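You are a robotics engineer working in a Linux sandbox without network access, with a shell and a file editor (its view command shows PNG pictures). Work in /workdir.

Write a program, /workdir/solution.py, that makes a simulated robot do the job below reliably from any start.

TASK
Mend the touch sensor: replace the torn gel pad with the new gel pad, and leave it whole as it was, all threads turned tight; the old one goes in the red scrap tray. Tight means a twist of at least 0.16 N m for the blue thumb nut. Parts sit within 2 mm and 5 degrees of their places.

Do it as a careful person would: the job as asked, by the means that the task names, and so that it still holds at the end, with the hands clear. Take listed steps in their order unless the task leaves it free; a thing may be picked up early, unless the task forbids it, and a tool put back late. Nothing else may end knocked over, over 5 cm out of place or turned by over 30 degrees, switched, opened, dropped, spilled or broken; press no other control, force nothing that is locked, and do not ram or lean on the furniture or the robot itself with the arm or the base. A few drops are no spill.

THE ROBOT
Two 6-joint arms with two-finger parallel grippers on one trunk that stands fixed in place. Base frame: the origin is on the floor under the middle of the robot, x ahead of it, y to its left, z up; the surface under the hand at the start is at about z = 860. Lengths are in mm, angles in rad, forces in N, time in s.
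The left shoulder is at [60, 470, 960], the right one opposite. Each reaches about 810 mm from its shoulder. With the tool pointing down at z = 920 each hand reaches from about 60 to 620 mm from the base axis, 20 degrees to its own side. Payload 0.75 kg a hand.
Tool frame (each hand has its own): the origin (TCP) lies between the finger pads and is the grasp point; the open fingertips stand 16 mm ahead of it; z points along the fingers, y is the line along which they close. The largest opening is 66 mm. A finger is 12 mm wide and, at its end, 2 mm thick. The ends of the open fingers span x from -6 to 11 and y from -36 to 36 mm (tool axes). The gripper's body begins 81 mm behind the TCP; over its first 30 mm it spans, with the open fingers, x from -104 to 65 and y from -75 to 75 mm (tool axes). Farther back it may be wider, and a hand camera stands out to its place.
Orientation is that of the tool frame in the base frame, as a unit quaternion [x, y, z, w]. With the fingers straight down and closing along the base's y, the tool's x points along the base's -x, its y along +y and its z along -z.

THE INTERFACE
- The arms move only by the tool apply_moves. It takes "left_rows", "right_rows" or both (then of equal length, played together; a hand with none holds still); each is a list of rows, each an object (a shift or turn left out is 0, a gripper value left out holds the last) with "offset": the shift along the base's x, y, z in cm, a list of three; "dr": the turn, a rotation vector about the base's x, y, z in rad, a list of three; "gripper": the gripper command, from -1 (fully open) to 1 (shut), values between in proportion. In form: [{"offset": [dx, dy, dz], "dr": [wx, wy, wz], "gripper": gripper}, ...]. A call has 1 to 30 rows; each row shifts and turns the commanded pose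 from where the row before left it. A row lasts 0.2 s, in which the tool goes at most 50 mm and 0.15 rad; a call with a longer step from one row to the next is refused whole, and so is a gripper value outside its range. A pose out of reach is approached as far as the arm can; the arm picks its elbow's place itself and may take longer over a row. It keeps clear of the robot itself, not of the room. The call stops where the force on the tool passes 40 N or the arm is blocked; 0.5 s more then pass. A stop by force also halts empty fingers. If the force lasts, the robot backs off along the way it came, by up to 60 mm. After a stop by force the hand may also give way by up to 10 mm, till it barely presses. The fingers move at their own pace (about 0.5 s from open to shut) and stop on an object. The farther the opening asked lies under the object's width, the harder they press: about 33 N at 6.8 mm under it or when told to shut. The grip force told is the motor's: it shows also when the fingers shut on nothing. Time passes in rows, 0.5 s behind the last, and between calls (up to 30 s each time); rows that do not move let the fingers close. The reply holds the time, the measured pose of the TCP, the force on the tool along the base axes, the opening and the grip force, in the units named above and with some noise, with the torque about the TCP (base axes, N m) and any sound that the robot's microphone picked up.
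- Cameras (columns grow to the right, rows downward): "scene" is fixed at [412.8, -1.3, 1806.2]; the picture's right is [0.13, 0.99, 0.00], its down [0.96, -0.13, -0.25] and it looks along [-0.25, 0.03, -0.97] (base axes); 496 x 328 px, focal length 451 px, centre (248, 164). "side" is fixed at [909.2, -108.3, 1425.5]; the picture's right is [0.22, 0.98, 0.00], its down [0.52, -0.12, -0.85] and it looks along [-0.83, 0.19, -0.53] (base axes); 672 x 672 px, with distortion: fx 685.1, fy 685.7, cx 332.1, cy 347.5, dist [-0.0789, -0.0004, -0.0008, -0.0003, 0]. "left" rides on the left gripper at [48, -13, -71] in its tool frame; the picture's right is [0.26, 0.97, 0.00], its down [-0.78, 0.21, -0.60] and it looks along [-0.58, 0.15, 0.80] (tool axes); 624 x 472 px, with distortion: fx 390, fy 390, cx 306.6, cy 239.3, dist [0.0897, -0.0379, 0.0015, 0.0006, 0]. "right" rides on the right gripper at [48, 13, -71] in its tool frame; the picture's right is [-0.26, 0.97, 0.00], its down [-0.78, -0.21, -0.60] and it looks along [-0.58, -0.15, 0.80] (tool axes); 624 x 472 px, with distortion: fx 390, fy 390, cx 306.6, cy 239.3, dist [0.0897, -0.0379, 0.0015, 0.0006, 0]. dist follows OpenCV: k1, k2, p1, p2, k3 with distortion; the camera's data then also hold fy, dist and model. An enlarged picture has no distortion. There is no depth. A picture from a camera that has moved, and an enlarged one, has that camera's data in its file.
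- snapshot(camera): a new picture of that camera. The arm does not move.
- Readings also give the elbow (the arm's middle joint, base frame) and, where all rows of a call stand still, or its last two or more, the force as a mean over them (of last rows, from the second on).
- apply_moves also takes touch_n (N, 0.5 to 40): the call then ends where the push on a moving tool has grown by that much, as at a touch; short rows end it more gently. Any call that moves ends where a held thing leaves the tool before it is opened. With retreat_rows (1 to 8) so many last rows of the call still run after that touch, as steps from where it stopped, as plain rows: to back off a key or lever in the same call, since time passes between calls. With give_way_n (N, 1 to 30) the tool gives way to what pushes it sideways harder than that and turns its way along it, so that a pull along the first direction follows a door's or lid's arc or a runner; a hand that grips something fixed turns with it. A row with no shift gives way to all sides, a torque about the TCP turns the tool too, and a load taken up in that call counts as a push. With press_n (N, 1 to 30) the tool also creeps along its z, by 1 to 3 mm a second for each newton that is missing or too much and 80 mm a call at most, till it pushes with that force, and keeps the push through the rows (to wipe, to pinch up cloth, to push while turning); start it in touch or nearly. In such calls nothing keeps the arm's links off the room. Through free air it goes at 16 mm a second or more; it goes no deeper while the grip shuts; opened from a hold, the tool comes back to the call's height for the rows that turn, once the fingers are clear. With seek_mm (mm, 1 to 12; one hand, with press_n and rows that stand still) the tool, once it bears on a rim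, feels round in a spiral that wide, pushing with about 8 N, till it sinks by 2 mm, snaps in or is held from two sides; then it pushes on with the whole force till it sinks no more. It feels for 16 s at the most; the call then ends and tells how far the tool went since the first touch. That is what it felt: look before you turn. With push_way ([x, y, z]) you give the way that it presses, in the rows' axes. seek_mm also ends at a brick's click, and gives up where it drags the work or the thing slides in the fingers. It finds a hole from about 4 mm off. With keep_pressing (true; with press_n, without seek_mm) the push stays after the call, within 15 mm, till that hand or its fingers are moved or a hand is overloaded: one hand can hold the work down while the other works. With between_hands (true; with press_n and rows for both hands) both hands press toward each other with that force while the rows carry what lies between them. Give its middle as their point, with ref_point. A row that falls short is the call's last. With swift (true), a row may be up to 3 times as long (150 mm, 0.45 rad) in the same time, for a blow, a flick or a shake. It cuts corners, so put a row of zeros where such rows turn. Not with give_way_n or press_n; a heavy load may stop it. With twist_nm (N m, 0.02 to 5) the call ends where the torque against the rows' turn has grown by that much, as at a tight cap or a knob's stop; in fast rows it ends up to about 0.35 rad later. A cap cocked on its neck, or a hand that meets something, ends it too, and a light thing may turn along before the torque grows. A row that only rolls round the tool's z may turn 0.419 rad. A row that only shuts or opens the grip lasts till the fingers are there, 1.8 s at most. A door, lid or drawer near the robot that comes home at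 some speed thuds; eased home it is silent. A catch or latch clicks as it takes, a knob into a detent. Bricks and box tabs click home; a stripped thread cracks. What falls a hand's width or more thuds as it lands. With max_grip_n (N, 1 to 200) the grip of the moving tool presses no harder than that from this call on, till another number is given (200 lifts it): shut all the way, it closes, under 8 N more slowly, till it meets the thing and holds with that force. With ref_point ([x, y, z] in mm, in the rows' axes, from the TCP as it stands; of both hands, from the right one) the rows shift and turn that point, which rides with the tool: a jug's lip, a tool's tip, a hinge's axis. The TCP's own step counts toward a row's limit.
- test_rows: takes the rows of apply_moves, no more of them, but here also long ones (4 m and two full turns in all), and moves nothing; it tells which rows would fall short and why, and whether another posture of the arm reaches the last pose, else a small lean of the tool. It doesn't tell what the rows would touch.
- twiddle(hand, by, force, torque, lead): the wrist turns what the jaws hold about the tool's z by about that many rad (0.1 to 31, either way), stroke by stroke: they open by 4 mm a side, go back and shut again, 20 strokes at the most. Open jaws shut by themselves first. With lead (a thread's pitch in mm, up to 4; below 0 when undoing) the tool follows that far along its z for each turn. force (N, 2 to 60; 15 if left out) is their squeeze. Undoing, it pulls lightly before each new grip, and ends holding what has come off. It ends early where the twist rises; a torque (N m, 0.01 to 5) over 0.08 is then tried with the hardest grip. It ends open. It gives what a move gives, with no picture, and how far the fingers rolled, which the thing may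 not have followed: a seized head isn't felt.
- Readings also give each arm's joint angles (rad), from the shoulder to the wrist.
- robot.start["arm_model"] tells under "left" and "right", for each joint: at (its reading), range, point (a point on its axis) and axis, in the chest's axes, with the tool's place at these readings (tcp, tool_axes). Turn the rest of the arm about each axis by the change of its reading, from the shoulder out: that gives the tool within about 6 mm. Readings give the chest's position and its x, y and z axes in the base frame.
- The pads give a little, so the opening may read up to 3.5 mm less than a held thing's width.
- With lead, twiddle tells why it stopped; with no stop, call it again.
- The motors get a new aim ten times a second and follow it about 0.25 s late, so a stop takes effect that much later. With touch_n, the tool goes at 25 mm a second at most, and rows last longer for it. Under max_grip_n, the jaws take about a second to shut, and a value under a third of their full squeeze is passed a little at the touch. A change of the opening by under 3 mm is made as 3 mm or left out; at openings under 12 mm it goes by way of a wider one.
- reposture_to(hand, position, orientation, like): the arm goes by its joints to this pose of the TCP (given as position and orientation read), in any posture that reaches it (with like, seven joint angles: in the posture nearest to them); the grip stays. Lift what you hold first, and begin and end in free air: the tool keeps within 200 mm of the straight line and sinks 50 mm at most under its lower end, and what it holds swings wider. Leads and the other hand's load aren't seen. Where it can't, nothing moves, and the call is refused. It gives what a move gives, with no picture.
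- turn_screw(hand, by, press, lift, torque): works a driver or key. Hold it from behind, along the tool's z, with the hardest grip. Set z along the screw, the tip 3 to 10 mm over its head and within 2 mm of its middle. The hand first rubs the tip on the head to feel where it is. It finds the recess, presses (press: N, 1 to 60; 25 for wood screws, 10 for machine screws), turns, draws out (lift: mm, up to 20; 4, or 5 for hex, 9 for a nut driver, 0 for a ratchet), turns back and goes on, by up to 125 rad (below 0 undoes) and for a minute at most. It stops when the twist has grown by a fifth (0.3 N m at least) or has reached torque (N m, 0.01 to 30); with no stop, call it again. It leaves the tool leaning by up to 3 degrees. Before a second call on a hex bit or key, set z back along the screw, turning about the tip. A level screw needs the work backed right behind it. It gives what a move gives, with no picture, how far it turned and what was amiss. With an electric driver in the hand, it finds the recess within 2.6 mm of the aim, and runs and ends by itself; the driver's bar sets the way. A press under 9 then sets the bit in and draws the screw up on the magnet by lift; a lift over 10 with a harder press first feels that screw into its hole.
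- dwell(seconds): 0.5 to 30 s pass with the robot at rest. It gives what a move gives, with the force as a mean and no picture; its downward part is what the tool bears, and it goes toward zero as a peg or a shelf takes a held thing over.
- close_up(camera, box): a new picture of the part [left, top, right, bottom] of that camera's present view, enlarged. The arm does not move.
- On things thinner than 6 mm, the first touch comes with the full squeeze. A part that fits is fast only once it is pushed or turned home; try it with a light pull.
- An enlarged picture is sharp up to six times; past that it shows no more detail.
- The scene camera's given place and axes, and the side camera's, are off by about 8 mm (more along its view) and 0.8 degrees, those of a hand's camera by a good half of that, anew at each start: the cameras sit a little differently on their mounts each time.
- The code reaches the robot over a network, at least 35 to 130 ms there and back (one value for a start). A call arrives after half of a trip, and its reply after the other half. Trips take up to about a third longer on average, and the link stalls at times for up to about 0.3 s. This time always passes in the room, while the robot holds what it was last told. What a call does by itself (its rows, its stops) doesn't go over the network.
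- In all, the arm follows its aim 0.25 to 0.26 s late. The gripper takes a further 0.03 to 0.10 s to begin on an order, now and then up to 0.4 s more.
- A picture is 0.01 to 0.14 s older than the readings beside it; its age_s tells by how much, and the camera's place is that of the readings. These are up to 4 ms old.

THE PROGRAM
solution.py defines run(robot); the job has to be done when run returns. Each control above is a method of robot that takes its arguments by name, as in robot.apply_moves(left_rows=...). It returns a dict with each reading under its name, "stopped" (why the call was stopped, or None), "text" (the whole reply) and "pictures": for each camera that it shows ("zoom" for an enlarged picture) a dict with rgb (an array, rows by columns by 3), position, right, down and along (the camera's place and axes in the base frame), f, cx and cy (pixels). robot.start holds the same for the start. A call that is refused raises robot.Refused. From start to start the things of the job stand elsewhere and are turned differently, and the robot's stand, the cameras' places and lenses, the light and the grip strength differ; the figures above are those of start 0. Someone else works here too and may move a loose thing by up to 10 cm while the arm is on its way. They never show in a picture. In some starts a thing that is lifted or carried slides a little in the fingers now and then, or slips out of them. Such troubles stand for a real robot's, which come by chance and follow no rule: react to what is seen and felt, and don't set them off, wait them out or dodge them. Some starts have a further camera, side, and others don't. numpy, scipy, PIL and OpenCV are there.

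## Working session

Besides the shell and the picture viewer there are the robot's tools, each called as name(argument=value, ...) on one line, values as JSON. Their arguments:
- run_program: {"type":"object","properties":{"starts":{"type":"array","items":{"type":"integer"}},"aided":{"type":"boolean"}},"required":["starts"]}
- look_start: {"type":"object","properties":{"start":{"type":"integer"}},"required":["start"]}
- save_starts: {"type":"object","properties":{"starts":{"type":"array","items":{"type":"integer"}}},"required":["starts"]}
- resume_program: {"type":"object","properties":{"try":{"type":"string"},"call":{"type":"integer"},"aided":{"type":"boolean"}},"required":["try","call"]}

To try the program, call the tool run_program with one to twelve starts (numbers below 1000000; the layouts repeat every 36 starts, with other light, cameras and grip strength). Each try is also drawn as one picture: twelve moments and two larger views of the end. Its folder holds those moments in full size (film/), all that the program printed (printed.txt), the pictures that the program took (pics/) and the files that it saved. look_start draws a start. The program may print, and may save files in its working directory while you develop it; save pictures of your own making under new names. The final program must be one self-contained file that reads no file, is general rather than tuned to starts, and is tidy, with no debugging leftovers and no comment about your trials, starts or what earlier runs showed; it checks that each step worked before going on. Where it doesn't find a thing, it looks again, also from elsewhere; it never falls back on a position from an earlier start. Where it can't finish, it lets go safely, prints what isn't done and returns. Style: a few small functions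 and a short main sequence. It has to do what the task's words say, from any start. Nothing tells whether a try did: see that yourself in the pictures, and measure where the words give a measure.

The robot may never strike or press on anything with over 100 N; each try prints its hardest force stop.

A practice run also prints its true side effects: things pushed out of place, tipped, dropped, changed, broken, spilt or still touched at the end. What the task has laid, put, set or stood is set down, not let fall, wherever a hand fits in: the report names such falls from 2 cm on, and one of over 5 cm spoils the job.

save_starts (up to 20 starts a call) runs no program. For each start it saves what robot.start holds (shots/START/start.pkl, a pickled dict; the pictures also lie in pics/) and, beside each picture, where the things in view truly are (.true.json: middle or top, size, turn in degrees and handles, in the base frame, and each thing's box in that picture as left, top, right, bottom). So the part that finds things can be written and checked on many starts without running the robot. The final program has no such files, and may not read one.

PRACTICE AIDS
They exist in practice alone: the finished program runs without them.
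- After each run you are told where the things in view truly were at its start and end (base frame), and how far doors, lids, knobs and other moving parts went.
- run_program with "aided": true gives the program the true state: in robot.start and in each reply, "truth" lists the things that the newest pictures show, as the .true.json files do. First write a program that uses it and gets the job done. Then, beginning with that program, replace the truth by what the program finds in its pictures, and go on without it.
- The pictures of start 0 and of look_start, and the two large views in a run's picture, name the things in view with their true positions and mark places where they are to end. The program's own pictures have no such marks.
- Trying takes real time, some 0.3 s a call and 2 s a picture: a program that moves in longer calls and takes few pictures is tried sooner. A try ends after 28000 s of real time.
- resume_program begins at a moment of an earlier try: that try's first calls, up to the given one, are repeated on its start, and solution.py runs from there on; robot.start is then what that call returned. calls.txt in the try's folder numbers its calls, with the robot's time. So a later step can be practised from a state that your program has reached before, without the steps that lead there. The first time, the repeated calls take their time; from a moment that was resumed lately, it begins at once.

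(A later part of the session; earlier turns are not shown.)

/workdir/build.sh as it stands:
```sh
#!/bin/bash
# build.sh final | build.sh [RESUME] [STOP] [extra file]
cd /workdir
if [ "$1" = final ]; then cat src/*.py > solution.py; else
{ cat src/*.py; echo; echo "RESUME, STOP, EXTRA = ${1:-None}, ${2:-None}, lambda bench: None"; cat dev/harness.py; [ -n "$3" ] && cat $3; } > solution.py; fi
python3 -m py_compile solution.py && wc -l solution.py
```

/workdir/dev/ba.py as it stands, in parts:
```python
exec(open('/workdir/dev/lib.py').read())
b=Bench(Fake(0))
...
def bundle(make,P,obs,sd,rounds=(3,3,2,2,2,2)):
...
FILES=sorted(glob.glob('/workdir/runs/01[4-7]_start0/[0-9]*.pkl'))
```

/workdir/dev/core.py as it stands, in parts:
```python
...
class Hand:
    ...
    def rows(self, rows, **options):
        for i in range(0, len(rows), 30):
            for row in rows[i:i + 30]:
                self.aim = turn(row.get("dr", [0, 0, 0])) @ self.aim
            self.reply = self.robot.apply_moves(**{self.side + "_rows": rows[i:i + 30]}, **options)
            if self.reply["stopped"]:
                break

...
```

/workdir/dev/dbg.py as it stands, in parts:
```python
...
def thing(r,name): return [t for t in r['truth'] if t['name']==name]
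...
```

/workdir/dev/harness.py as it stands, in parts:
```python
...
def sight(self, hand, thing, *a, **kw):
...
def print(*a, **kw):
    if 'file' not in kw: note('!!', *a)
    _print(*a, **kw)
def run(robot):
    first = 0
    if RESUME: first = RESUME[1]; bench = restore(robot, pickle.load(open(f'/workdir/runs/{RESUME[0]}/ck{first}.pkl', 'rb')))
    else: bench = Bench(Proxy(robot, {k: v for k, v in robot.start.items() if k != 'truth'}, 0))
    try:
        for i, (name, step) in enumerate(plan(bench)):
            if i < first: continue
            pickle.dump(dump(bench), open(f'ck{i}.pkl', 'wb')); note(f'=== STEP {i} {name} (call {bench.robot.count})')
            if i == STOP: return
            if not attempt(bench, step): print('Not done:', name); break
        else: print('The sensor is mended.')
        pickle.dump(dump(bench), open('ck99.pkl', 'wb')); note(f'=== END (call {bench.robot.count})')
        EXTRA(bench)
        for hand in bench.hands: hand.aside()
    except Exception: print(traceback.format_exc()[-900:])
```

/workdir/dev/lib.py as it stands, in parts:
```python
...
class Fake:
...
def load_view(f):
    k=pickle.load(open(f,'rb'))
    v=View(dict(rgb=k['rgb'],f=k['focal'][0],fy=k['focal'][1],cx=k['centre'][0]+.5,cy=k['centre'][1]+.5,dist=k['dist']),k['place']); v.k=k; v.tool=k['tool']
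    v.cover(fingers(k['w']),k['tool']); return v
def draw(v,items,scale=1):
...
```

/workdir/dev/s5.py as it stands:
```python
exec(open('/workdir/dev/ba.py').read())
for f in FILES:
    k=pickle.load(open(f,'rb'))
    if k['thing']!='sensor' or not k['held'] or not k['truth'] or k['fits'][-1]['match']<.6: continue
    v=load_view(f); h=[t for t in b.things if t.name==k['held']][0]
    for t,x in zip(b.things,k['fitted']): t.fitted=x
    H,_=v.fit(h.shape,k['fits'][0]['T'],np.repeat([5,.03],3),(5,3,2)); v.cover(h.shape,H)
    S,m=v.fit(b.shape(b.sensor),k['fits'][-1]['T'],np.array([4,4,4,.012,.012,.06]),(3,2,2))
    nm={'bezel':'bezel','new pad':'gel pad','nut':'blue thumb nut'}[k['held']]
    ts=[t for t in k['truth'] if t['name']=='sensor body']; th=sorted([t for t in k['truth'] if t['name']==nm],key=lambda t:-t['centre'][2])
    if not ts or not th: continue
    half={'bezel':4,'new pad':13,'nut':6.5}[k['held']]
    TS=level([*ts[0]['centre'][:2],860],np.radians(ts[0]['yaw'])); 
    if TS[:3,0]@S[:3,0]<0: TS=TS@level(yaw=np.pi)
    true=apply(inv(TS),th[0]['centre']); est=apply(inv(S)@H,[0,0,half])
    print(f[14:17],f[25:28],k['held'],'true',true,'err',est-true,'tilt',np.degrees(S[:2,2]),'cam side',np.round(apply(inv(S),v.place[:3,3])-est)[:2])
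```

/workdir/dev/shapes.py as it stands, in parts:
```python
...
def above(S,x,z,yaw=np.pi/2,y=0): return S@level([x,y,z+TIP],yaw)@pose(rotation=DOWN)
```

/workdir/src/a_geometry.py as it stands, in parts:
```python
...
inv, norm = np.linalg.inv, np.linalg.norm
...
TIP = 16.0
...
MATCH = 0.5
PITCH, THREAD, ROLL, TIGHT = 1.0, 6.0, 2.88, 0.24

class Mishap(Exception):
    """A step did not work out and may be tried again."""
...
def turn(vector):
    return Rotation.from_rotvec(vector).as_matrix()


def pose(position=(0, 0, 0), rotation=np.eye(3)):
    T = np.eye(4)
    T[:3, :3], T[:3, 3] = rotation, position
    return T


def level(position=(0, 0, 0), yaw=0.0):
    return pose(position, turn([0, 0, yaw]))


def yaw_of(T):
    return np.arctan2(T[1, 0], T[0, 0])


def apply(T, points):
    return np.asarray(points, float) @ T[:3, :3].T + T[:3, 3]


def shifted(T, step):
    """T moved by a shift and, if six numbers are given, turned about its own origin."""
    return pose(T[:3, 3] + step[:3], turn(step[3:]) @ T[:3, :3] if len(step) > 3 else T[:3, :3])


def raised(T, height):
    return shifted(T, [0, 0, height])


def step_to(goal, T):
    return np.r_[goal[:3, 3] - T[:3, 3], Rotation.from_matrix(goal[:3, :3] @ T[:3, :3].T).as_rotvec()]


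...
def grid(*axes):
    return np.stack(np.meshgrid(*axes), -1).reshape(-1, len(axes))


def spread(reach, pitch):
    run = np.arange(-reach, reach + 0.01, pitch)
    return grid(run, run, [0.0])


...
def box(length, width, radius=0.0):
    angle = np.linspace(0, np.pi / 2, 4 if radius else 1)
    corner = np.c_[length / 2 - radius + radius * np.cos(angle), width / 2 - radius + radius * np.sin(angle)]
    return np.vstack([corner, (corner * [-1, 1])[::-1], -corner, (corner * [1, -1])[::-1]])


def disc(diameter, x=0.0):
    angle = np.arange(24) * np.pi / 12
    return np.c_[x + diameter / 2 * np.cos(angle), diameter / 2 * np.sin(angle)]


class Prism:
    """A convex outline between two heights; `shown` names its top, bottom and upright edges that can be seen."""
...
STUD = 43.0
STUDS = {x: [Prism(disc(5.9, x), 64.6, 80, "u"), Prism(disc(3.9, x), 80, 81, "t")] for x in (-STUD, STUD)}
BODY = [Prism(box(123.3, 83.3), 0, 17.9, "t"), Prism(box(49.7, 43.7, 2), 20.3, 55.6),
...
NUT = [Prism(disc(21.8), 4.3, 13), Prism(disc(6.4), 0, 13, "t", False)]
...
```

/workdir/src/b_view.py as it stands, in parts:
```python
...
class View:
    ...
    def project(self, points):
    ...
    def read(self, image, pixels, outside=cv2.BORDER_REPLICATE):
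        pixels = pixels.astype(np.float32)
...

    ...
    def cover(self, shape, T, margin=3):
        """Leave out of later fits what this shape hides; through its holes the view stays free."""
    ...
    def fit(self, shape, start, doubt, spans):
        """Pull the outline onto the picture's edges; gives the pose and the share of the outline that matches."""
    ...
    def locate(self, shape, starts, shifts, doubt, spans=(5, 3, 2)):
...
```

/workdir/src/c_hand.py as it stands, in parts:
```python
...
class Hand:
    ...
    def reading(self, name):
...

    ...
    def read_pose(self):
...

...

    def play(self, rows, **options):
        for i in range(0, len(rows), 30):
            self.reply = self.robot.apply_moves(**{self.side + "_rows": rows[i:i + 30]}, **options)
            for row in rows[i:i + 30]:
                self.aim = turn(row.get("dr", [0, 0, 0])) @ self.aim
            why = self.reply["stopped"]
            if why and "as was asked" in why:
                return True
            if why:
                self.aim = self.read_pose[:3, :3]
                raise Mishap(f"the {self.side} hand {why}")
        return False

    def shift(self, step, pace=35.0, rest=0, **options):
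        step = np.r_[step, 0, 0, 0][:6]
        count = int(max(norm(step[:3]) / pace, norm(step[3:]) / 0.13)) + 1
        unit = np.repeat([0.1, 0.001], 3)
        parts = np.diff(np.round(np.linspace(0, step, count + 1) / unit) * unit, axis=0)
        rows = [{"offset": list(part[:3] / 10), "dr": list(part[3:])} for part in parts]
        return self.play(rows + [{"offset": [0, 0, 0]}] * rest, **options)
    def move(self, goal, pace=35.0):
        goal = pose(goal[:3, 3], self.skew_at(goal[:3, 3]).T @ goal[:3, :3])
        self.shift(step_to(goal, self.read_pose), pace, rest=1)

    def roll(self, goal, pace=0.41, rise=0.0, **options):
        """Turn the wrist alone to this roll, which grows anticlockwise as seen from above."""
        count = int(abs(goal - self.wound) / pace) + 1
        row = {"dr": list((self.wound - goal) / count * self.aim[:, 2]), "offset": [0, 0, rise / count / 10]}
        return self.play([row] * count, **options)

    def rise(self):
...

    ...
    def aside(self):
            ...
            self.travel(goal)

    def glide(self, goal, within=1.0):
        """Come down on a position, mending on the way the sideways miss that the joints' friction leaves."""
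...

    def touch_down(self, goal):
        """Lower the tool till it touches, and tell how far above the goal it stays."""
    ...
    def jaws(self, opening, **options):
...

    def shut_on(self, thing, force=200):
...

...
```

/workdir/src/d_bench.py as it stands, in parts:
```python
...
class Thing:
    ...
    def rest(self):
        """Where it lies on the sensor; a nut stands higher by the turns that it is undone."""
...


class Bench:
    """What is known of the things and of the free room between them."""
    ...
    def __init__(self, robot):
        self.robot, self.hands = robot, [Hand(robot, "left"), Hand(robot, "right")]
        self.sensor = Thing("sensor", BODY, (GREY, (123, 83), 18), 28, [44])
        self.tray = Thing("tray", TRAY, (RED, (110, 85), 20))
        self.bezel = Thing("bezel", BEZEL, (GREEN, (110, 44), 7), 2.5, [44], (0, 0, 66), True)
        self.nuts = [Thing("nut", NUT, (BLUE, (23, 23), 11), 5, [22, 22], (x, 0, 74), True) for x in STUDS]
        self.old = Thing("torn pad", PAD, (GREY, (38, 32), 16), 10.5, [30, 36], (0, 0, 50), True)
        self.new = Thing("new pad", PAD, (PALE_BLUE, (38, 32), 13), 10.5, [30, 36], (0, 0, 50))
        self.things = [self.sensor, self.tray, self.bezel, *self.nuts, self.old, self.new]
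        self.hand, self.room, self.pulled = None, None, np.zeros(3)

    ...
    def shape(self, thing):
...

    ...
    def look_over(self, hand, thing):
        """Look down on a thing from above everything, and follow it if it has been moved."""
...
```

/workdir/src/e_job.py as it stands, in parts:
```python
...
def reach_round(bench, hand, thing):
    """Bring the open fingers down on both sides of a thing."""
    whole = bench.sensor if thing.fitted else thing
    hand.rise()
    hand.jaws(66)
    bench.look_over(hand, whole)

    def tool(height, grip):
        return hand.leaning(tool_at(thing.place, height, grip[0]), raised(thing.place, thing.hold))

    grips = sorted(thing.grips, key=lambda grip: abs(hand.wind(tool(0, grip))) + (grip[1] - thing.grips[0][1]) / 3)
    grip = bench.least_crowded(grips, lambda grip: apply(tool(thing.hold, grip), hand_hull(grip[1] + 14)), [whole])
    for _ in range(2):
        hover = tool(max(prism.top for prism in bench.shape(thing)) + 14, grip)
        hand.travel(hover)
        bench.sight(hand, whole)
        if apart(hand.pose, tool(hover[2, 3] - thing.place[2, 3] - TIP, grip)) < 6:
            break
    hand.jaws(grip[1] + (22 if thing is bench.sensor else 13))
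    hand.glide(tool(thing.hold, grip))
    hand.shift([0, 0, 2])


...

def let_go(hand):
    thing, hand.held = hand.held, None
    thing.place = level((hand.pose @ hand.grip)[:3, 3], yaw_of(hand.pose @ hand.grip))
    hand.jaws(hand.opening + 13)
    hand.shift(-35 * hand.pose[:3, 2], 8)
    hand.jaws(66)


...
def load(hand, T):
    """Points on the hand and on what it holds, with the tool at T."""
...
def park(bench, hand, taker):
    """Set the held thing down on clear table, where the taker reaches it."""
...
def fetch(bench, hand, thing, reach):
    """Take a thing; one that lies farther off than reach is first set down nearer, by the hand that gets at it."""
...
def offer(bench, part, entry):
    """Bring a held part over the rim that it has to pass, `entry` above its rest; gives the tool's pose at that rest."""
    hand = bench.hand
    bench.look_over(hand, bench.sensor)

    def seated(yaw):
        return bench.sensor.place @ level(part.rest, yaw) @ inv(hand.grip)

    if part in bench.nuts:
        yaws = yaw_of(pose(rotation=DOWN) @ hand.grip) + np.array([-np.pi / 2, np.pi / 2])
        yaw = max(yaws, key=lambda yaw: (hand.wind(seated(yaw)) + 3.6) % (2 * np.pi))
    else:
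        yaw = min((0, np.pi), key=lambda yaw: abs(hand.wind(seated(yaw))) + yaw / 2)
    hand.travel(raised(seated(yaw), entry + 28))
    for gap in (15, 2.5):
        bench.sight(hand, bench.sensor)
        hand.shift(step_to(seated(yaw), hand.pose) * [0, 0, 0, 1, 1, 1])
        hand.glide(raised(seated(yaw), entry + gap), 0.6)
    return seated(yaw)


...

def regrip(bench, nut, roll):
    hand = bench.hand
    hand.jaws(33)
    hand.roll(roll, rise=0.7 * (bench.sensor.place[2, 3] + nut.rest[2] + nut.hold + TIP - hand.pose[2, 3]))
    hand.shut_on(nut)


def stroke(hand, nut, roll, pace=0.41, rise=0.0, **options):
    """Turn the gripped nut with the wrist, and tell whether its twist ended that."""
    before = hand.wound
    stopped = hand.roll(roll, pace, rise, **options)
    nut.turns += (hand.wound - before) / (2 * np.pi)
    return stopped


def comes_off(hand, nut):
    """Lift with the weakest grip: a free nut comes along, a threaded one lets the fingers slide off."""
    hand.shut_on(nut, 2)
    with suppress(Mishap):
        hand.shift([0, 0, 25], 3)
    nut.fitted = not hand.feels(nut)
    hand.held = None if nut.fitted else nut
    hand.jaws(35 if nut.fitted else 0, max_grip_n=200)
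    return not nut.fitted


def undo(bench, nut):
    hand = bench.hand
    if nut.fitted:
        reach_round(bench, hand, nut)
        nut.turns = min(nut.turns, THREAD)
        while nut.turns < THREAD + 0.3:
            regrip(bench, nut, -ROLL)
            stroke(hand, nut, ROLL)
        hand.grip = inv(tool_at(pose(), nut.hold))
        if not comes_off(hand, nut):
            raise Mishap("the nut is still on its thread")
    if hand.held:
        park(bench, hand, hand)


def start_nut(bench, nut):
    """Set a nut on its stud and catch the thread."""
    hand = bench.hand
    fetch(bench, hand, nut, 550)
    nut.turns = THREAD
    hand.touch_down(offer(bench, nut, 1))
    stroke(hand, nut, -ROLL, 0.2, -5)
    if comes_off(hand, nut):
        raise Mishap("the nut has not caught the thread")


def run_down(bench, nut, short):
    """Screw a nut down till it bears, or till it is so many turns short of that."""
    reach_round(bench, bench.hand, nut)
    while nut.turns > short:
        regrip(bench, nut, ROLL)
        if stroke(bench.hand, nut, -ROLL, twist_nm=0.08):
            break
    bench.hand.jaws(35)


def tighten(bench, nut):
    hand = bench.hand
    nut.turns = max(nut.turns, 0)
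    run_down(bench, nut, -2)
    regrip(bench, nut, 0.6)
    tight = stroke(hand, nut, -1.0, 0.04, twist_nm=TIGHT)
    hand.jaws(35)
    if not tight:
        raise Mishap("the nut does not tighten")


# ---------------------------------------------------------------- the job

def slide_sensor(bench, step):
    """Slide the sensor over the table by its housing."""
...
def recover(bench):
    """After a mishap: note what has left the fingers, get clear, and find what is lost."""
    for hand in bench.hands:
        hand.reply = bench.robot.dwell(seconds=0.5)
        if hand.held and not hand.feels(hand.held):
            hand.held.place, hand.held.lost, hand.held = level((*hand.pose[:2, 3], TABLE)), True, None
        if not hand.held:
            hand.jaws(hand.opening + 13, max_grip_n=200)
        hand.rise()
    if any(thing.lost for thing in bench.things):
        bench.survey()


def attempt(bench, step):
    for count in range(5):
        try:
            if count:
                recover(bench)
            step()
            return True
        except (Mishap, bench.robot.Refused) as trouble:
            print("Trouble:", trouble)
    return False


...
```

```bash
cd /workdir; python3 - <<'E'
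p='/workdir/src/a_geometry.py'; s=open(p).read()
a=s.index('STUDS = {'); e=s.index('NUT = [')
s=s[:a]+'''STUDS = {x: [Prism(disc(6, x), 64.8, 80.3, "u"), Prism(disc(4, x), 80.3, 81.3, "t")] for x in (-STUD, STUD)}
BODY = [Prism(box(123.5, 83.3), 0, 17.9, "t"), Prism(box(49.4, 43.7, 1.7), 19.9, 56.1),
        Prism(box(37, 31.1), 50, 56.1, "t", False), *[Prism(disc(11, x), 20, 64.8, "tu") for x in STUDS],
        *STUDS[-STUD], *STUDS[STUD]]
'''+s[e:]
open(p,'w').write(s)
E
cat > dev/ba3.py <<'E'
exec(open('/workdir/dev/ba.py').read())
def gather(names):
    obs=[]
    for f in FILES:
        k=pickle.load(open(f,'rb'))
        if k['held'] in names and k['fits'][0]['match']>.6: obs.append(dict(v=load_view(f),T=k['fits'][0]['T'],f=f,w=.3))
        elif k['thing'] in names and not k['held']: obs.append(dict(v=load_view(f),T=k['fits'][-1]['T'],f=f))
    return obs
obs=gather(['nut']); T0=[o['T'] for o in obs]
P=bundle(lambda D,b0,d,t:[Prism(disc(D),b0,13),Prism(disc(d),0,t,'t',False)],dict(D=21.8,b0=4.3,d=6.4,t=13),obs,dict(D=.01))
for o,T in zip(obs,T0):
    I=inv(o['v'].tool); print(o['f'][14:17],o['f'][25:28],(I@T)[:3,3],(I@o['T'])[:3,3],np.degrees((I@o['T'])[:2,2]),end=' |')
v=load_view('runs/016_start0/416_sensor.pkl'); v.rgb=np.clip(255*(v.rgb/255.)**.6,0,255).astype(np.uint8); T=v.k['fits'][0]['T']; c=v.project(apply(T,[0,0,10])).astype(int)
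a=draw(v,[(NUT,T)],5)[(c[1]-65)*5:(c[1]+65)*5,(c[0]-65)*5:(c[0]+65)*5]
v=load_view('runs/016_start0/396_nut.pkl'); v.rgb=np.clip(255*(v.rgb/255.)**.6,0,255).astype(np.uint8); T=v.k['fits'][0]['T']; c=v.project(apply(T,[0,0,10])).astype(int)
cv2.imwrite('t.png',np.hstack([a,draw(v,[(NUT,T)],5)[(c[1]-65)*5:(c[1]+65)*5,(c[0]-65)*5:(c[0]+65)*5]]))
E
python3 dev/ba3.py; echo; python3 dev/s5.py | cut -c1-100
```

```text
3 [84.7 94.6]
3 [91.3 97.9]
2 [92.8 98.5]
2 [92.6 98.4]
2 [92.9 98.4]
2 [92.8 98.4]
{'D': (21.8, 0.01), 'b0': (4.38, 0.11), 'd': (6.35, 0.04), 't': (13.22, 0.06)}
014 063 [-3.7  0.4 57.8] [-3.6  0.4 57.7] [ 0.5 -0.1] |014 120 [-5.9 -0.3 55. ] [-5.8 -0.3 54.9] [ 0.8 -0.4] |016 392 [-20.9  -4.6 155.7] [-21.1  -4.7 155.9] [1.1 2.1] |016 396 [-3.3  1.2 42.6] [-3.2  1.2 42.6] [ 0.2 -0. ] |016 407 [ 0.   0.1 21.2] [ 0.3  0.  21. ] [-0.1  0.6] |016 410 [ 0.1  0.1 21.1] [ 0.2  0.  21. ] [-0.   0.5] |016 416 [ 0.1  0.1 21.1] [ 0.2  0.  21. ] [-0.   0.4] |016 420 [ 0.1  0.1 21.1] [ 0.3  0.1 20.9] [-0.1  0.4] |016 457 [-20.9  -6.2 150. ] [-21.   -6.2 150.3] [0.8 1.3] |016 461 [-1.8 -0.8 49.8] [-1.6 -0.7 49.7] [-1.9 -0.6] |016 472 [-0.2  0.  19.8] [-0.1  0.  19.7] [-1.9 -0.4] |016 474 [-0.1 -0.  19.6] [-0.1 -0.  19.6] [-1.9 -0.2] |016 479 [-0.1  0.  19.6] [-0.1  0.  19.7] [-1.9 -0.2] |016 487 [-0.1 -0.  19.6] [-0.1 -0.  19.7] [-2. -0.] |017 317 [-22.5  -4.7 159.6] [-21.8  -4.1 160. ] [0.9 1.3] |017 321 [-3.2  3.1 40.6] [-3.1  3.1 40.6] [-0.7  0.4] |017 333 [ 1.2  0.2 19.7] [ 1.1  0.1 19.7] [-0.  -0.7] |017 336 [ 1.3  0.2 19.5] [ 1.4  0.7 19.5] [-0.8 -2.3] |017 339 [ 1.3  0.3 19.5] [ 1.2  0.3 19.6] [-0.4 -1.4] |017 353 [-18.4  -2.2 148.1] [-18.8  -2.3 148.4] [0.3 0.1] |017 357 [-3.1 -0.7 51.8] [-3.  -0.7 51.7] [-1.9 -0. ] |017 368 [-0.8  0.1 20.1] [-0.8 -0.2 20.1] [-1.2  1.1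] |017 370 [-0.8  0.1 20.1] [-0.6  0.1 20.1] [-1.8  0.1] |017 375 [-0.8  0.1 20.1] [-0.8  0.2 20.1] [-1.4  0.1] |
015 228 new pad true [  2.2  27.6 144. ] err [-0.1  0.  -0. ] tilt [ 0.4 -0. ] cam side [-12.  52.]
015 232 new pad true [ -2.8  -1.1 102. ] err [ 0.7 -0.3 -0.1] tilt [-0.8 -0.1] cam side [50. 15.]
015 237 new pad true [-2.2  0.2 85. ] err [0.1 0.3 0.7] tilt [0.1 0.2] cam side [50. 15.]
015 243 new pad true [-1.3  0.6 71. ] err [ 0.1 -0.3  0.6] tilt [0.  0.2] cam side [50. 13.]
015 277 bezel true [  7.6  27.6 136. ] err [-0.7 -0.1 -0.6] tilt [0.5 0.8] cam side [-17.  50.]
015 305 bezel true [  8.7  24.8 136. ] err [-0.6 -0.4 -0.4] tilt [-0.1 -0.1] cam side [-15.  49.]
016 269 bezel true [ 35.4  22.2 144. ] err [-0.5 -0.2  0.6] tilt [0.5 0.2] cam side [-14.  52.]
016 273 bezel true [ -1.9  -0.7 116. ] err [0.1 0.5 1.4] tilt [ 0.2 -0.1] cam side [51. 16.]
016 279 bezel true [-2.2  0.2 99. ] err [2.1 0.1 0.7] tilt [-0.5 -0.8] cam side [51. 13.]
016 285 bezel true [-4.5  0.4 86. ] err [ 1.9 -0.5  1.3] tilt [-0.3 -0.2] cam side [51. 14.]
016 297 bezel true [ 31.8  26.1 137. ] err [-0.9  0.2  0. ] tilt [0.4 0.7] cam side [-14.  50.]
016 301 bezel true [ -2.8  -1.1 118. ] err [0.1 0.8 1.2] tilt [0.1 0. ] cam side [51. 15.]
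016 309 bezel true [-3.2 -0.1 98. ] err [2.5 0.2 0.3] tilt [-0.5 -0.9] cam side [51. 12.]
016 320 bezel true [-4.5  0.4 86. ] err [ 1.9 -0.4  1.5] tilt [-0.3 -0.4] cam side [51. 13.]
016 332 bezel true [ 30.6  23.5 139. ] err [-0.9  0.5 -0.2] tilt [0.4 0.9] cam side [-14.  50.]
016 336 bezel true [ -1.3   0.6 118. ] err [0.4 0.  0.7] tilt [-0.1  0. ] cam side [50. 15.]
016 344 bezel true [-2.2  0.2 98. ] err [ 1.8 -0.1  0.1] tilt [-0.7 -0.9] cam side [50. 11.]
016 349 bezel true [-4.5  0.4 87. ] err [2.2 0.  2.3] tilt [0.4 0.6] cam side [47. 13.]
016 361 bezel true [ 30.8  25.8 137. ] err [-0.3 -0.1  0.6] tilt [0.2 0.5] cam side [-14.  51.]
016 365 bezel true [ -3.2  -0.1 117. ] err [0.2 0.3 1.1] tilt [0.1 0. ] cam side [48. 14.]
016 370 bezel true [ -2.2   0.2 100. ] err [ 0.9 -0.2  1.4] tilt [ 0.2 -0.1] cam side [46. 12.]
016 376 bezel true [-2.2  0.2 85. ] err [-0.4 -0.8  0.7] tilt [-0.4  0.5] cam side [46. 11.]
016 407 nut true [ 36.6  24.7 144. ] err [-1.2 -1.1  0.6] tilt [ 0.4 -0. ] cam side [-13.  53.]
016 410 nut true [-44.2   3.4 118. ] err [-1.  -1.8 -1.1] tilt [0.  0.9] cam side [-15.  51.]
016 416 nut true [-42.9   2.8 102. ] err [-0.2 -2.2 -1.1] tilt [-0.1 -0.2] cam side [-14.  50.]
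016 420 nut true [-41.6   2.3  95. ] err [-0.7 -2.2 -1.3] tilt [-0.3 -0.6] cam side [-13.  51.]
016 472 nut true [ 40.   23.7 146. ] err [-0.4 -0.8 -1.5] tilt [ 0.2 -1. ] cam side [-12.  54.]
016 474 nut true [ 40.1   2.2 119. ] err [-0.2 -1.2 -1.5] tilt [-0.2 -0.1] cam side [-12.  54.]
016 479 nut true [ 43.6   1.5 103. ] err [ 0.2 -1.4 -1.4] tilt [-0.1 -0.3] cam side [-12.  54.]
016 487 nut true [42.7  1.1 92. ] err [-0.1 -1.  -0.7] tilt [-0. -0.] cam side [-13.  55.]
```

View /workdir/t.png

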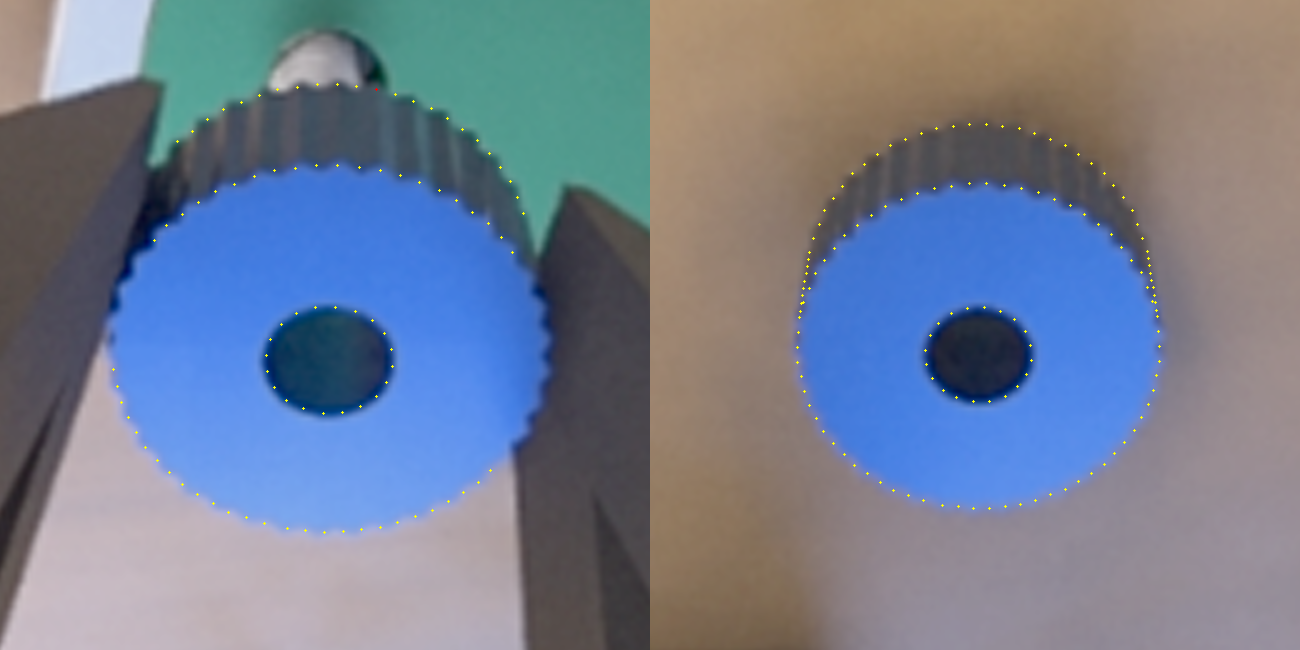

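```bash
cd /workdir; cat > dev/s4.py <<'E'
exec(open('/workdir/dev/lib.py').read())
b=Bench(Fake(0)); ims=[]
for f in sys.argv[6:]:
    v=load_view(f); k=v.k; f=k['fits']
    for t,x in zip(b.things,k['fitted']): t.fitted=x
    th=[t for t in b.things if t.name==k['thing']][0]
    if k['held']:
        h=[t for t in b.things if t.name==k['held']][0]; H,_=v.fit(h.shape,f[0]['T'],np.repeat([5,.03],3),(5,3,2)); v.cover(h.shape,H)
    T,m=v.locate(b.shape(th),f[-1]['starts'][:1],spread(7.5,1.5),[4,4,4,.012,.012,.06]); print(T[:3,3],np.degrees(T[:2,2]),m)
    v.rgb=np.clip(255*(v.rgb/255.)**.7,0,255).astype(np.uint8)
    x0,y0,x1,y1,s=map(int,sys.argv[1:6])
    ims.append(draw(v,[(b.shape(th),T)],s)[y0*s:y1*s,x0*s:x1*s])
cv2.imwrite('t.png',np.hstack(ims))
E
python3 dev/s4.py 180 0 400 260 3 runs/016_start0/279_sensor.pkl runs/016_start0/285_sensor.pkl
```

```text
[324.4  57.3 856.7] [-0.1 -0. ] 0.9651741293532339
[323.9  56.2 856.1] [-0.3 -0.2] 0.775
```

View /workdir/t.png

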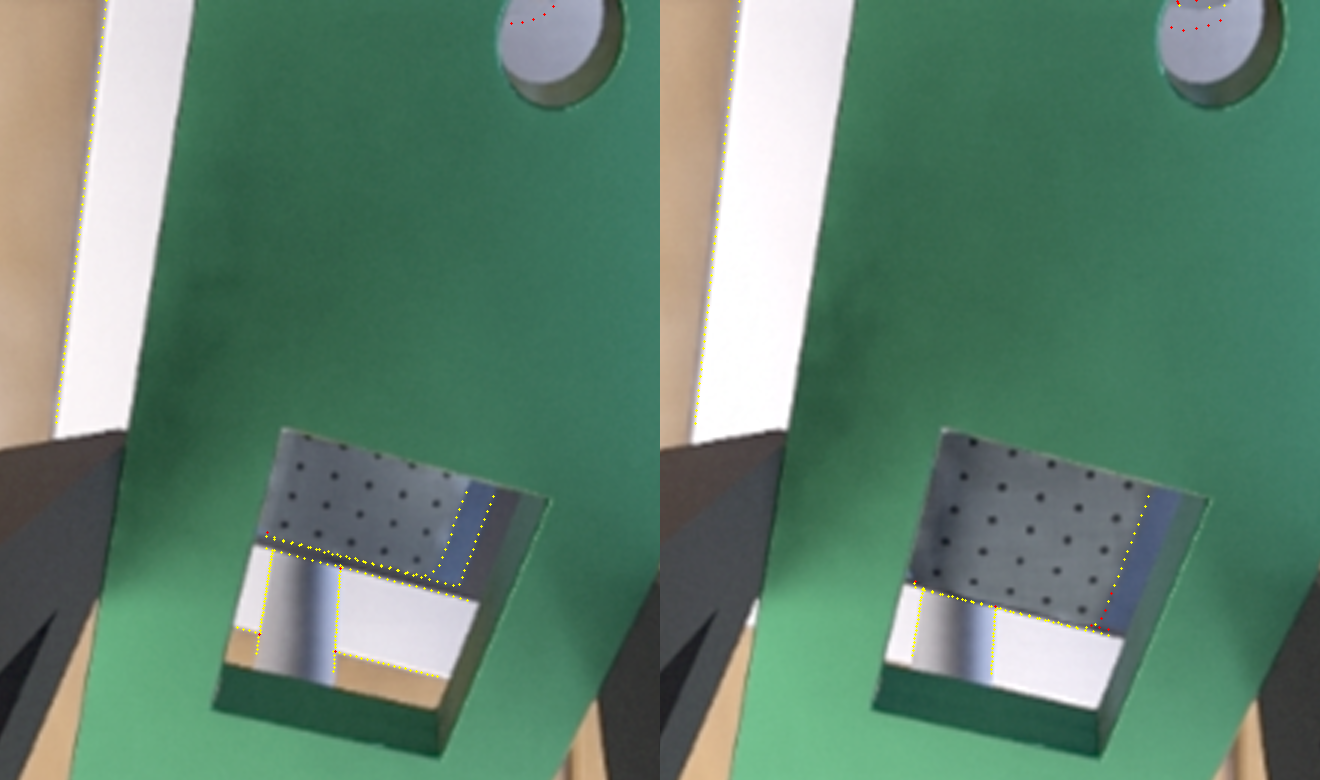

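```bash
cd /workdir; cat > dev/s6.py <<'E'
exec(open('/workdir/dev/ba.py').read())
for f in FILES:
    k=pickle.load(open(f,'rb'))
    if k['thing']!='sensor' or k['held']=='bezel' or not any(k['fitted'][2:]) or k['fits'][-1]['match']<.65 or (f[14:17]=='017' and int(f[25:28])>480): continue
    v=load_view(f)
    for t,x in zip(b.things,k['fitted']): t.fitted=x
    if k['held']: v.cover([t for t in b.things if t.name==k['held']][0].shape,k['fits'][0]['T'])
    parts=[t for t in b.things if t.fitted]; S=k['fits'][-1]['T']
    hide=[Prism(p.outline,p.bottom,p.top,'') for p in b.shape(b.sensor)[len(BODY):] if p.solid]
    S1,m=v.fit(BODY+hide,S,np.array([4,4,4,.012,.012,.06]),(5,3,2,2)); S2,m2=v.locate(b.shape(b.sensor),[S],spread(3,1.5),[4,4,4,.012,.012,.06])
    o=f"{f[14:17]} {f[25:28]} h{k['tool'][2,3]-876:.0f} cam{np.round(apply(inv(S),v.place[:3,3]))[:2]} m{m:.2f} all{apply(inv(S1)@S2,[0,0,78])-[0,0,78]}"
    for t in parts:
        if t.name in('new pad','torn pad') and k['fitted'][2]: continue
        T,m=v.locate(t.shape,[S1@level(t.seat)],grid([-1,0,1],[-1,0,1],[0,1.5,3,4.5,6]),np.repeat([3,.003],3),(3,2,2))
        if m>.5: o+=f" {t.name[:3]}{(inv(S1)@T)[:3,3]-t.seat}"
    print(o)
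E
python3 dev/s6.py; grep -h "SIGHT.*_\(nut\|bezel\|new_pad\|torn_pad\) " runs/01[4-7]*/log.txt | grep -v look_over | sed -E 's/ [a-z_<]+ m / /; s/ yaw.*//' | tr '\n' ' '
```

```text
014 008 h131 cam[-5. 78.] m0.99 all[-0.  -0.3 -0.7] bez[ 0.  -0.5 -1.2] nut[0.1 0.4 0.3] nut[-0.1 -0.1 -0.5]
014 011 h132 cam[-14.  77.] m0.99 all[ 0.  -0.3 -0.8] bez[ 0.1 -0.4 -1.2] nut[0.2 0.4 0.4] nut[-0.  -0.1 -0.6]
014 014 h99 cam[-57.  51.] m0.98 all[ 0.2 -0.3 -0.6] bez[ 0.3 -0.3 -0.9] nut[ 0.1 -0.2 -0.5] nut[ 0.3 -0.3 -0.8]
014 067 h139 cam[-9. 79.] m0.95 all[-0.  -0.7 -0.6] bez[ 0.1 -0.7 -0.5] nut[-0.  -0.2 -0.7]
014 070 h103 cam[26. 47.] m0.98 all[-0.7 -0.9 -0.9] bez[-0.7 -0.8 -0.7] nut[-0.7 -0.6 -1. ]
014 124 h138 cam[-10.  82.] m0.96 all[ 0.2 -0.6 -0.2] bez[ 0.3 -0.8 -0.7]
014 128 h90 cam[48.  9.] m0.99 all[ 0.1 -0.3  0.1] bez[ 0.  -0.3  0. ]
014 152 h138 cam[-15.  79.] m0.91 all[ 0.1  0.  -0.1] tor[0.5 0.3 0.4]
014 156 h93 cam[50. 11.] m0.98 all[ 0.  0. -0.] tor[0.5 0.2 0.7]
015 249 h86 cam[49. 12.] m0.95 all[ 0.   0.1 -0. ] new[0.3 0.2 0.4]
016 388 h95 cam[46. 10.] m0.97 all[ 0.5  1.  -0.3] bez[ 0.5  0.9 -0.2]
016 407 h140 cam[25. 77.] m0.95 all[ 0.4  0.1 -1.3] bez[ 0.4  0.2 -1.2]
016 410 h115 cam[-61.  52.] m0.99 all[0.4 0.7 0.3] bez[ 0.9  0.5 -0.6]
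016 416 h98 cam[-59.  50.] m0.97 all[0.1 0.8 0.4] bez[ 0.8  0.6 -0.4]
016 420 h91 cam[-57.  51.] m0.97 all[0.1 0.8 0.4] bez[ 0.9  0.6 -0.3]
016 472 h141 cam[28. 77.] m0.89 all[0.2 0.1 0.3] bez[ 0.4 -0.5 -1. ] nut[ 0.  -0.2 -0. ]
016 474 h114 cam[27. 55.] m0.94 all[ 0.2 -0.3 -0.2] bez[ 0.6 -0.6 -0.9] nut[ 0.4 -0.6  0.2]
016 479 h98 cam[31. 54.] m0.89 all[ 0.  -0.3  0.3] bez[ 0.5 -0.5 -0.1] nut[ 0.3 -0.5  0.7]
016 487 h88 cam[30. 55.] m0.76 all[0.1 0.2 0.4] bez[0.6 0.4 0.8]
017 313 h90 cam[49.  9.] m0.98 all[ 0.5  0.7 -0.2] bez[ 0.5  0.6 -0.1]
017 333 h141 cam[26. 78.] m0.95 all[ 0.2 -0.1 -1.8] bez[ 0.5  0.2 -1.2]
017 336 h115 cam[-63.  52.] m0.63 all[ 1.   0.5 -0.5] bez[ 1.3  0.5 -0.3]
017 339 h98 cam[-58.  50.] m0.97 all[0.9 0.7 0.5] bez[ 1.   0.5 -0.3]
017 368 h143 cam[24. 74.] m0.96 all[0.5 0.5 0. ] bez[ 0.6  0.2 -1.1] nut[-0.4 -0.7  3.8]
017 370 h115 cam[25. 53.] m0.94 all[ 0.8  0.1 -1.5] bez[ 0.7  0.1 -1.8] nut[ 0.  -1.2  3.4]
017 375 h101 cam[28. 54.] m0.88 all[-0.4  0.5  0.2] bez[-0.  -0.  -1.7]
017 394 h135 cam[-10.  87.] m0.52 all[-0.4 -1.8  0.6] bez[ 0.2 -1.9  0.8] nut[-1.  -1.1  4.7] nut[-1.  -0.6  6.1]
017 397 h111 cam[-61.  51.] m0.91 all[-0.7 -0.5  0.5] bez[-0.5 -0.5  0.1] nut[-2.5  0.3  5.3] nut[-2.1  0.2  7.6]
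017 429 h125 cam[-11.  69.] m0.94 all[0.6 0.3 2.3] bez[ 1.2 -0.2  1.2] nut[0.8 0.5 3.4] nut[ 1.3 -0.4  5.1]
017 432 h106 cam[32. 49.] m0.98 all[ 0.8 -0.6  0.3] bez[ 1.  -0.5 -0.1] nut[ 0.6 -0.8  0.6] nut[ 1.  -0.7  3.9]
017 475 h137 cam[-24.  80.] m0.99 all[ 0.  -0.2 -0.3] bez[ 1.  -0.3 -0.7] nut[-0.   0.1  0.9] nut[-0.2  0.1 -0.4]
017 478 h104 cam[30. 47.] m0.98 all[ 1.  -0.2  0.7] nut[ 1.2 -0.4  1.8] nut[ 1.  -0.4 -1.2]
SIGHT 063_nut [0.98] [283.9 155.6 -2.2 SIGHT 120_nut [0.99] [333.0 191.3 -1.8 SIGHT 128_sensor [0.88] [324.9 58.4 -1.8 SIGHT 148_bezel [0.84] [413.8 154.6 -1.4 SIGHT 173_torn_pad [0.88] [283.7 -48.4 -1.4 SIGHT 184_torn_pad [0.71] [278.0 -50.0 0.1 SIGHT 186_torn_pad [0.81] [279.4 -49.1 0.6 SIGHT 206_torn_pad [0.91] [293.2 -200.2 5.6 SIGHT 216_new_pad [0.96] [406.8 239.8 -0.5 SIGHT 258_bezel [0.84] [414.5 153.7 -1.2 SIGHT 258_bezel [0.85] [413.9 154.3 -1.3 SIGHT 396_nut [1.0] [283.3 155.8 -1.5 SIGHT 410_sensor [1.0, 0.76] [325.2 59.4 -0.1 SIGHT 416_sensor [1.0, 0.78] [325.5 59.6 -0.4 SIGHT 420_sensor [0.99, 0.76] [325.5 59.6 -0.0 SIGHT 461_nut [0.95] [331.9 192.2 -1.6 SIGHT 474_sensor [1.0, 0.83] [321.2 58.6 0.1 SIGHT 479_sensor [1.0, 0.82] [321.1 58.6 -0.1 SIGHT 487_sensor [0.99, 0.81] [320.9 58.6 0.1 SIGHT 258_bezel [0.82] [414.7 153.3 -1.4 SIGHT 321_nut [0.99] [283.0 155.4 -1.6 SIGHT 357_nut [0.96] [331.9 192.0 -1.7 
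```

```bash
cd /workdir; cp -r src /tmp/src_c3; python3 - <<'E'
def edit(p,*pairs):
    p='/workdir/src/'+p; s=open(p).read()
    for a,b in pairs:
        assert s.count(a)==1,(p,a,s.count(a)); s=s.replace(a,b)
    open(p,'w').write(s)
edit('a_geometry.py',("1.0, 6.0, 2.88, 0.24","1.0, 6.0, 2.52, 0.24"))
edit('c_hand.py',
('''    def play(self, rows, **options):
        for i in range(0, len(rows), 30):
            self.reply = self.robot.apply_moves(**{self.side + "_rows": rows[i:i + 30]}, **options)
            for row in rows[i:i + 30]:
                self.aim = turn(row.get("dr", [0, 0, 0])) @ self.aim
            why = self.reply["stopped"]
            if why and "as was asked" in why:
                return True
            if why:
                self.aim = self.read_pose[:3, :3]
                raise Mishap(f"the {self.side} hand {why}")
        return False

    def shift(self, step, pace=35.0, rest=0, **options):
        step = np.r_[step, 0, 0, 0][:6]
        count = int(max(norm(step[:3]) / pace, norm(step[3:]) / 0.13)) + 1
''','''    def play(self, rows, **options):
        """Run the rows, and tell whether the touch, twist or seat that the options wait for ended them."""
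        for i in range(0, len(rows), 30):
            self.reply = self.robot.apply_moves(**{self.side + "_rows": rows[i:i + 30]}, **options)
            why = self.reply["stopped"] or ""
            for row in rows[i:i + 30]:
                self.aim = turn(row.get("dr", [0, 0, 0])) @ self.aim
            if "now the measured" in why:
                self.aim = self.read_pose[:3, :3]
            if "asked" in why or "seek_mm" in options:
                return True
            if why:
                raise Mishap(f"the {self.side} hand {why}")
        return False

    def shift(self, step, pace=35.0, swing=0.13, rest=0, **options):
        step = np.r_[step, 0, 0, 0][:6]
        count = int(max(norm(step[:3]) / pace, norm(step[3:]) / swing)) + 1
'''),
('''        self.shift(step_to(goal, self.read_pose), pace, rest=1)

    def roll(self, goal, pace=0.41, rise=0.0, **options):
        """Turn the wrist alone to this roll, which grows anticlockwise as seen from above."""
        count = int(abs(goal - self.wound) / pace) + 1
        row = {"dr": list((self.wound - goal) / count * self.aim[:, 2]), "offset": [0, 0, rise / count / 10]}
        return self.play([row] * count, **options)
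''','''        self.shift(step_to(goal, pose(self.reading("position"), self.aim)), pace, rest=1)

    def roll(self, goal, swing=0.41, step=(0, 0, 0), **options):
        """Turn the wrist to this roll, which grows anticlockwise as seen from above."""
        return self.shift(np.r_[step, (self.wound - goal) * self.aim[:, 2]], swing=swing, **options)
'''))
s=open('/workdir/src/e_job.py').read()
a=s.index('def regrip'); e=s.index('def comes_off')
s=s[:a]+'''def regrip(bench, nut, roll):
    """Take a new grip at this roll, with the tool drawn toward the axis that the last grip found."""
    hand = bench.hand
    axis = np.r_[hand.pose[:2, 3], bench.sensor.place[2, 3] + nut.rest[2] + nut.hold + TIP]
    hand.jaws(33)
    hand.roll(roll, step=0.7 * (axis - hand.pose[:3, 3]))
    hand.shut_on(nut)


def stroke(hand, nut, roll, **options):
    """Turn the gripped nut with the wrist, and tell whether its twist ended that."""
    before = hand.wound
    stopped = hand.roll(roll, **options)
    nut.turns += (hand.wound - before) / (2 * np.pi)
    return stopped


'''+s[e:]
a=s.index('def start_nut'); e=s.index('# ---------------------------------------------------------------- the job')
s=s[:a]+'''def start_nut(bench, nut):
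    """Set a nut on its stud and catch the thread."""
    hand = bench.hand
    if not nut.fitted:
        fetch(bench, hand, nut, 550)
        nut.turns = THREAD
        hand.touch_down(offer(bench, nut, 1))
        stroke(hand, nut, -2.85, swing=0.2, step=(0, 0, -5))
        if comes_off(hand, nut):
            raise Mishap("the nut has not caught the thread")


def run_down(bench, nut):
    """Screw a nut down till it bears on the bezel."""
    hand = bench.hand
    start_nut(bench, nut)
    reach_round(bench, hand, nut)
    for _ in range(12):
        regrip(bench, nut, ROLL)
        if stroke(hand, nut, -ROLL, twist_nm=0.08):
            nut.turns = 0
            return open_up(hand)
    raise Mishap("the nut does not come to bear")


def tighten(bench, nut):
    hand = bench.hand
    reach_round(bench, hand, nut)
    hand.shut_on(nut)
    if not hand.roll(-ROLL, swing=0.04, twist_nm=TIGHT):
        raise Mishap("the nut is not tight yet")
    open_up(hand)


'''+s[e:]
a=s.index('def attempt'); 
s=s[:a]+'''def attempt(bench, step, *things):
    for _ in range(5):
        try:
            step(bench, *things)
            return True
        except (Mishap, bench.robot.Refused) as trouble:
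            print("Trouble:", trouble)
            with suppress(Mishap, bench.robot.Refused):
                recover(bench)
    return False


def retire(bench):
    """Set down whatever is still held, and take the hands away."""
    for hand in bench.hands:
        if hand.held:
            park(bench, hand, hand)
        hand.aside()


def plan(bench):
    first, second = bench.nuts
    return [("find the things", Bench.survey),
            ("bring the sensor within reach", pull_near),
            ("undo the first nut", undo, first),
            ("undo the second nut", undo, second),
            ("take the bezel off", open_bezel),
            ("put the torn pad in the tray", scrap),
            ("fit the new pad", fit, bench.new, 5.6),
            ("put the bezel on", fit, bench.bezel, 15),
            ("put the first nut on", start_nut, first),
            ("run the second nut down", run_down, second),
            ("run the first nut down", run_down, first),
            ("tighten the second nut", tighten, second),
            ("tighten the first nut", tighten, first),
            ("put the sensor back", push_back)]


def run(robot):
    bench = Bench(robot)
    steps = plan(bench)
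    while steps and attempt(bench, *steps[0][1:]):
        steps.pop(0)
    attempt(bench, retire)
    print("Not done: " + "; ".join(step[0] for step in steps) if steps else "The sensor is mended.")
'''
open('/workdir/src/e_job.py','w').write(s)
edit('e_job.py',
('''def let_go(hand):
    thing, hand.held = hand.held, None
    thing.place = level((hand.pose @ hand.grip)[:3, 3], yaw_of(hand.pose @ hand.grip))
    hand.jaws(hand.opening + 13)
    hand.shift(-35 * hand.pose[:3, 2], 8)
    hand.jaws(66)
''','''def open_up(hand):
    """Open the fingers a little, back them off, and open them wide."""
    hand.jaws(hand.opening + 13, max_grip_n=200)
    hand.shift(-35 * hand.pose[:3, 2], 8)
    hand.jaws(66)


def let_go(hand):
    thing, hand.held = hand.held, None
    thing.place = level((hand.pose @ hand.grip)[:3, 3], yaw_of(hand.pose @ hand.grip))
    open_up(hand)
'''),
('''    hand.rise()
    hand.jaws(66)
    bench.look_over(hand, whole)
''','''    hand.jaws(66)
    bench.look_over(hand, whole)
'''),
('''        hand.shift(step_to(seated(yaw), hand.pose) * [0, 0, 0, 1, 1, 1])
        hand.glide(raised(seated(yaw), entry + gap), 0.6)
    return seated(yaw)
''','''        hand.shift(step_to(seated(yaw), hand.pose) * [0, 0, 0, 0, 0, 1])
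        goal = shifted(hand.pose, apply(bench.sensor.place, part.rest) - (hand.pose @ hand.grip)[:3, 3])
        hand.glide(raised(goal, entry + gap), 0.6)
    return goal
'''),
('''    bench.look_over(hand, bench.sensor)

    def seated(yaw):''','''    bench.look_over(hand, bench.sensor)
    if norm(hand.grip[:2, 2]) > 0.1 or norm(hand.grip[:2, 3]) > (3 if part in bench.nuts else 6):
        park(bench, hand, hand)
        raise Mishap(f"the {part.name} has slid in the fingers")

    def seated(yaw):'''),
('''    hand.jaws(35 if nut.fitted else 0, max_grip_n=200)
    return not nut.fitted
''','''    if nut.fitted:
        open_up(hand)
    else:
        hand.shut_on(nut)
    return not nut.fitted
'''),
('''        if not hand.held:
            hand.jaws(hand.opening + 13, max_grip_n=200)
        hand.rise()
''','''        if not hand.held and hand.opening < 64:
            open_up(hand)
        hand.rise()
'''))
s=open('/workdir/dev/harness.py').read()
s=s.replace("for i, (name, step) in enumerate(plan(bench)):","for i, (name, *step) in enumerate(plan(bench)):").replace("attempt(bench, step)","attempt(bench, *step)").replace("        for hand in bench.hands: hand.aside()","        attempt(bench, retire)")
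open('/workdir/dev/harness.py','w').write(s)
E
cat > /workdir/dev/edit.py <<'E'
def edit(p,*pairs):
    p='/workdir/src/'+p; s=open(p).read()
    for a,b in pairs:
        assert s.count(a)==1,(p,a,s.count(a)); s=s.replace(a,b)
    open(p,'w').write(s)
def between(p,a,b,new):
    p='/workdir/src/'+p; s=open(p).read(); i=s.index(a); j=s.index(b,i+1) if b else len(s)
    open(p,'w').write(s[:i]+new+s[j:])
E
cat > dev/x_loosen.py <<'E'
def probe(bench, nut, step, n):
    hand = bench.hand; reach_round(bench, hand, nut); hand.shut_on(nut); out = []; q0 = hand.wound; y0 = yaw_of(bench.sensor.place)
    for k in range(n):
        hand.shift(np.r_[0, 0, 0, -step * hand.aim[:, 2]], rest=2); out.append(f"{hand.wound - q0:.2f}:{hand.reading('wrist_torque')[2]:.2f}")
    open_up(hand); bench.sight(hand, bench.sensor); print('PROBE', ' '.join(out), 'sensor turned', round(np.degrees(yaw_of(bench.sensor.place) - y0), 1))
def EXTRA(bench):
    probe(bench, bench.nuts[1], 0.04, 16); probe(bench, bench.nuts[0], 0.04, 16); probe(bench, bench.nuts[0], -0.08, 26)
E
./build.sh '("017_start0",9)' None dev/x_loosen.py; grep "STEP 9" runs/017_start0/log.txt
```

```text
1079 solution.py
=== STEP 9 put the second nut on (call 348)
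```

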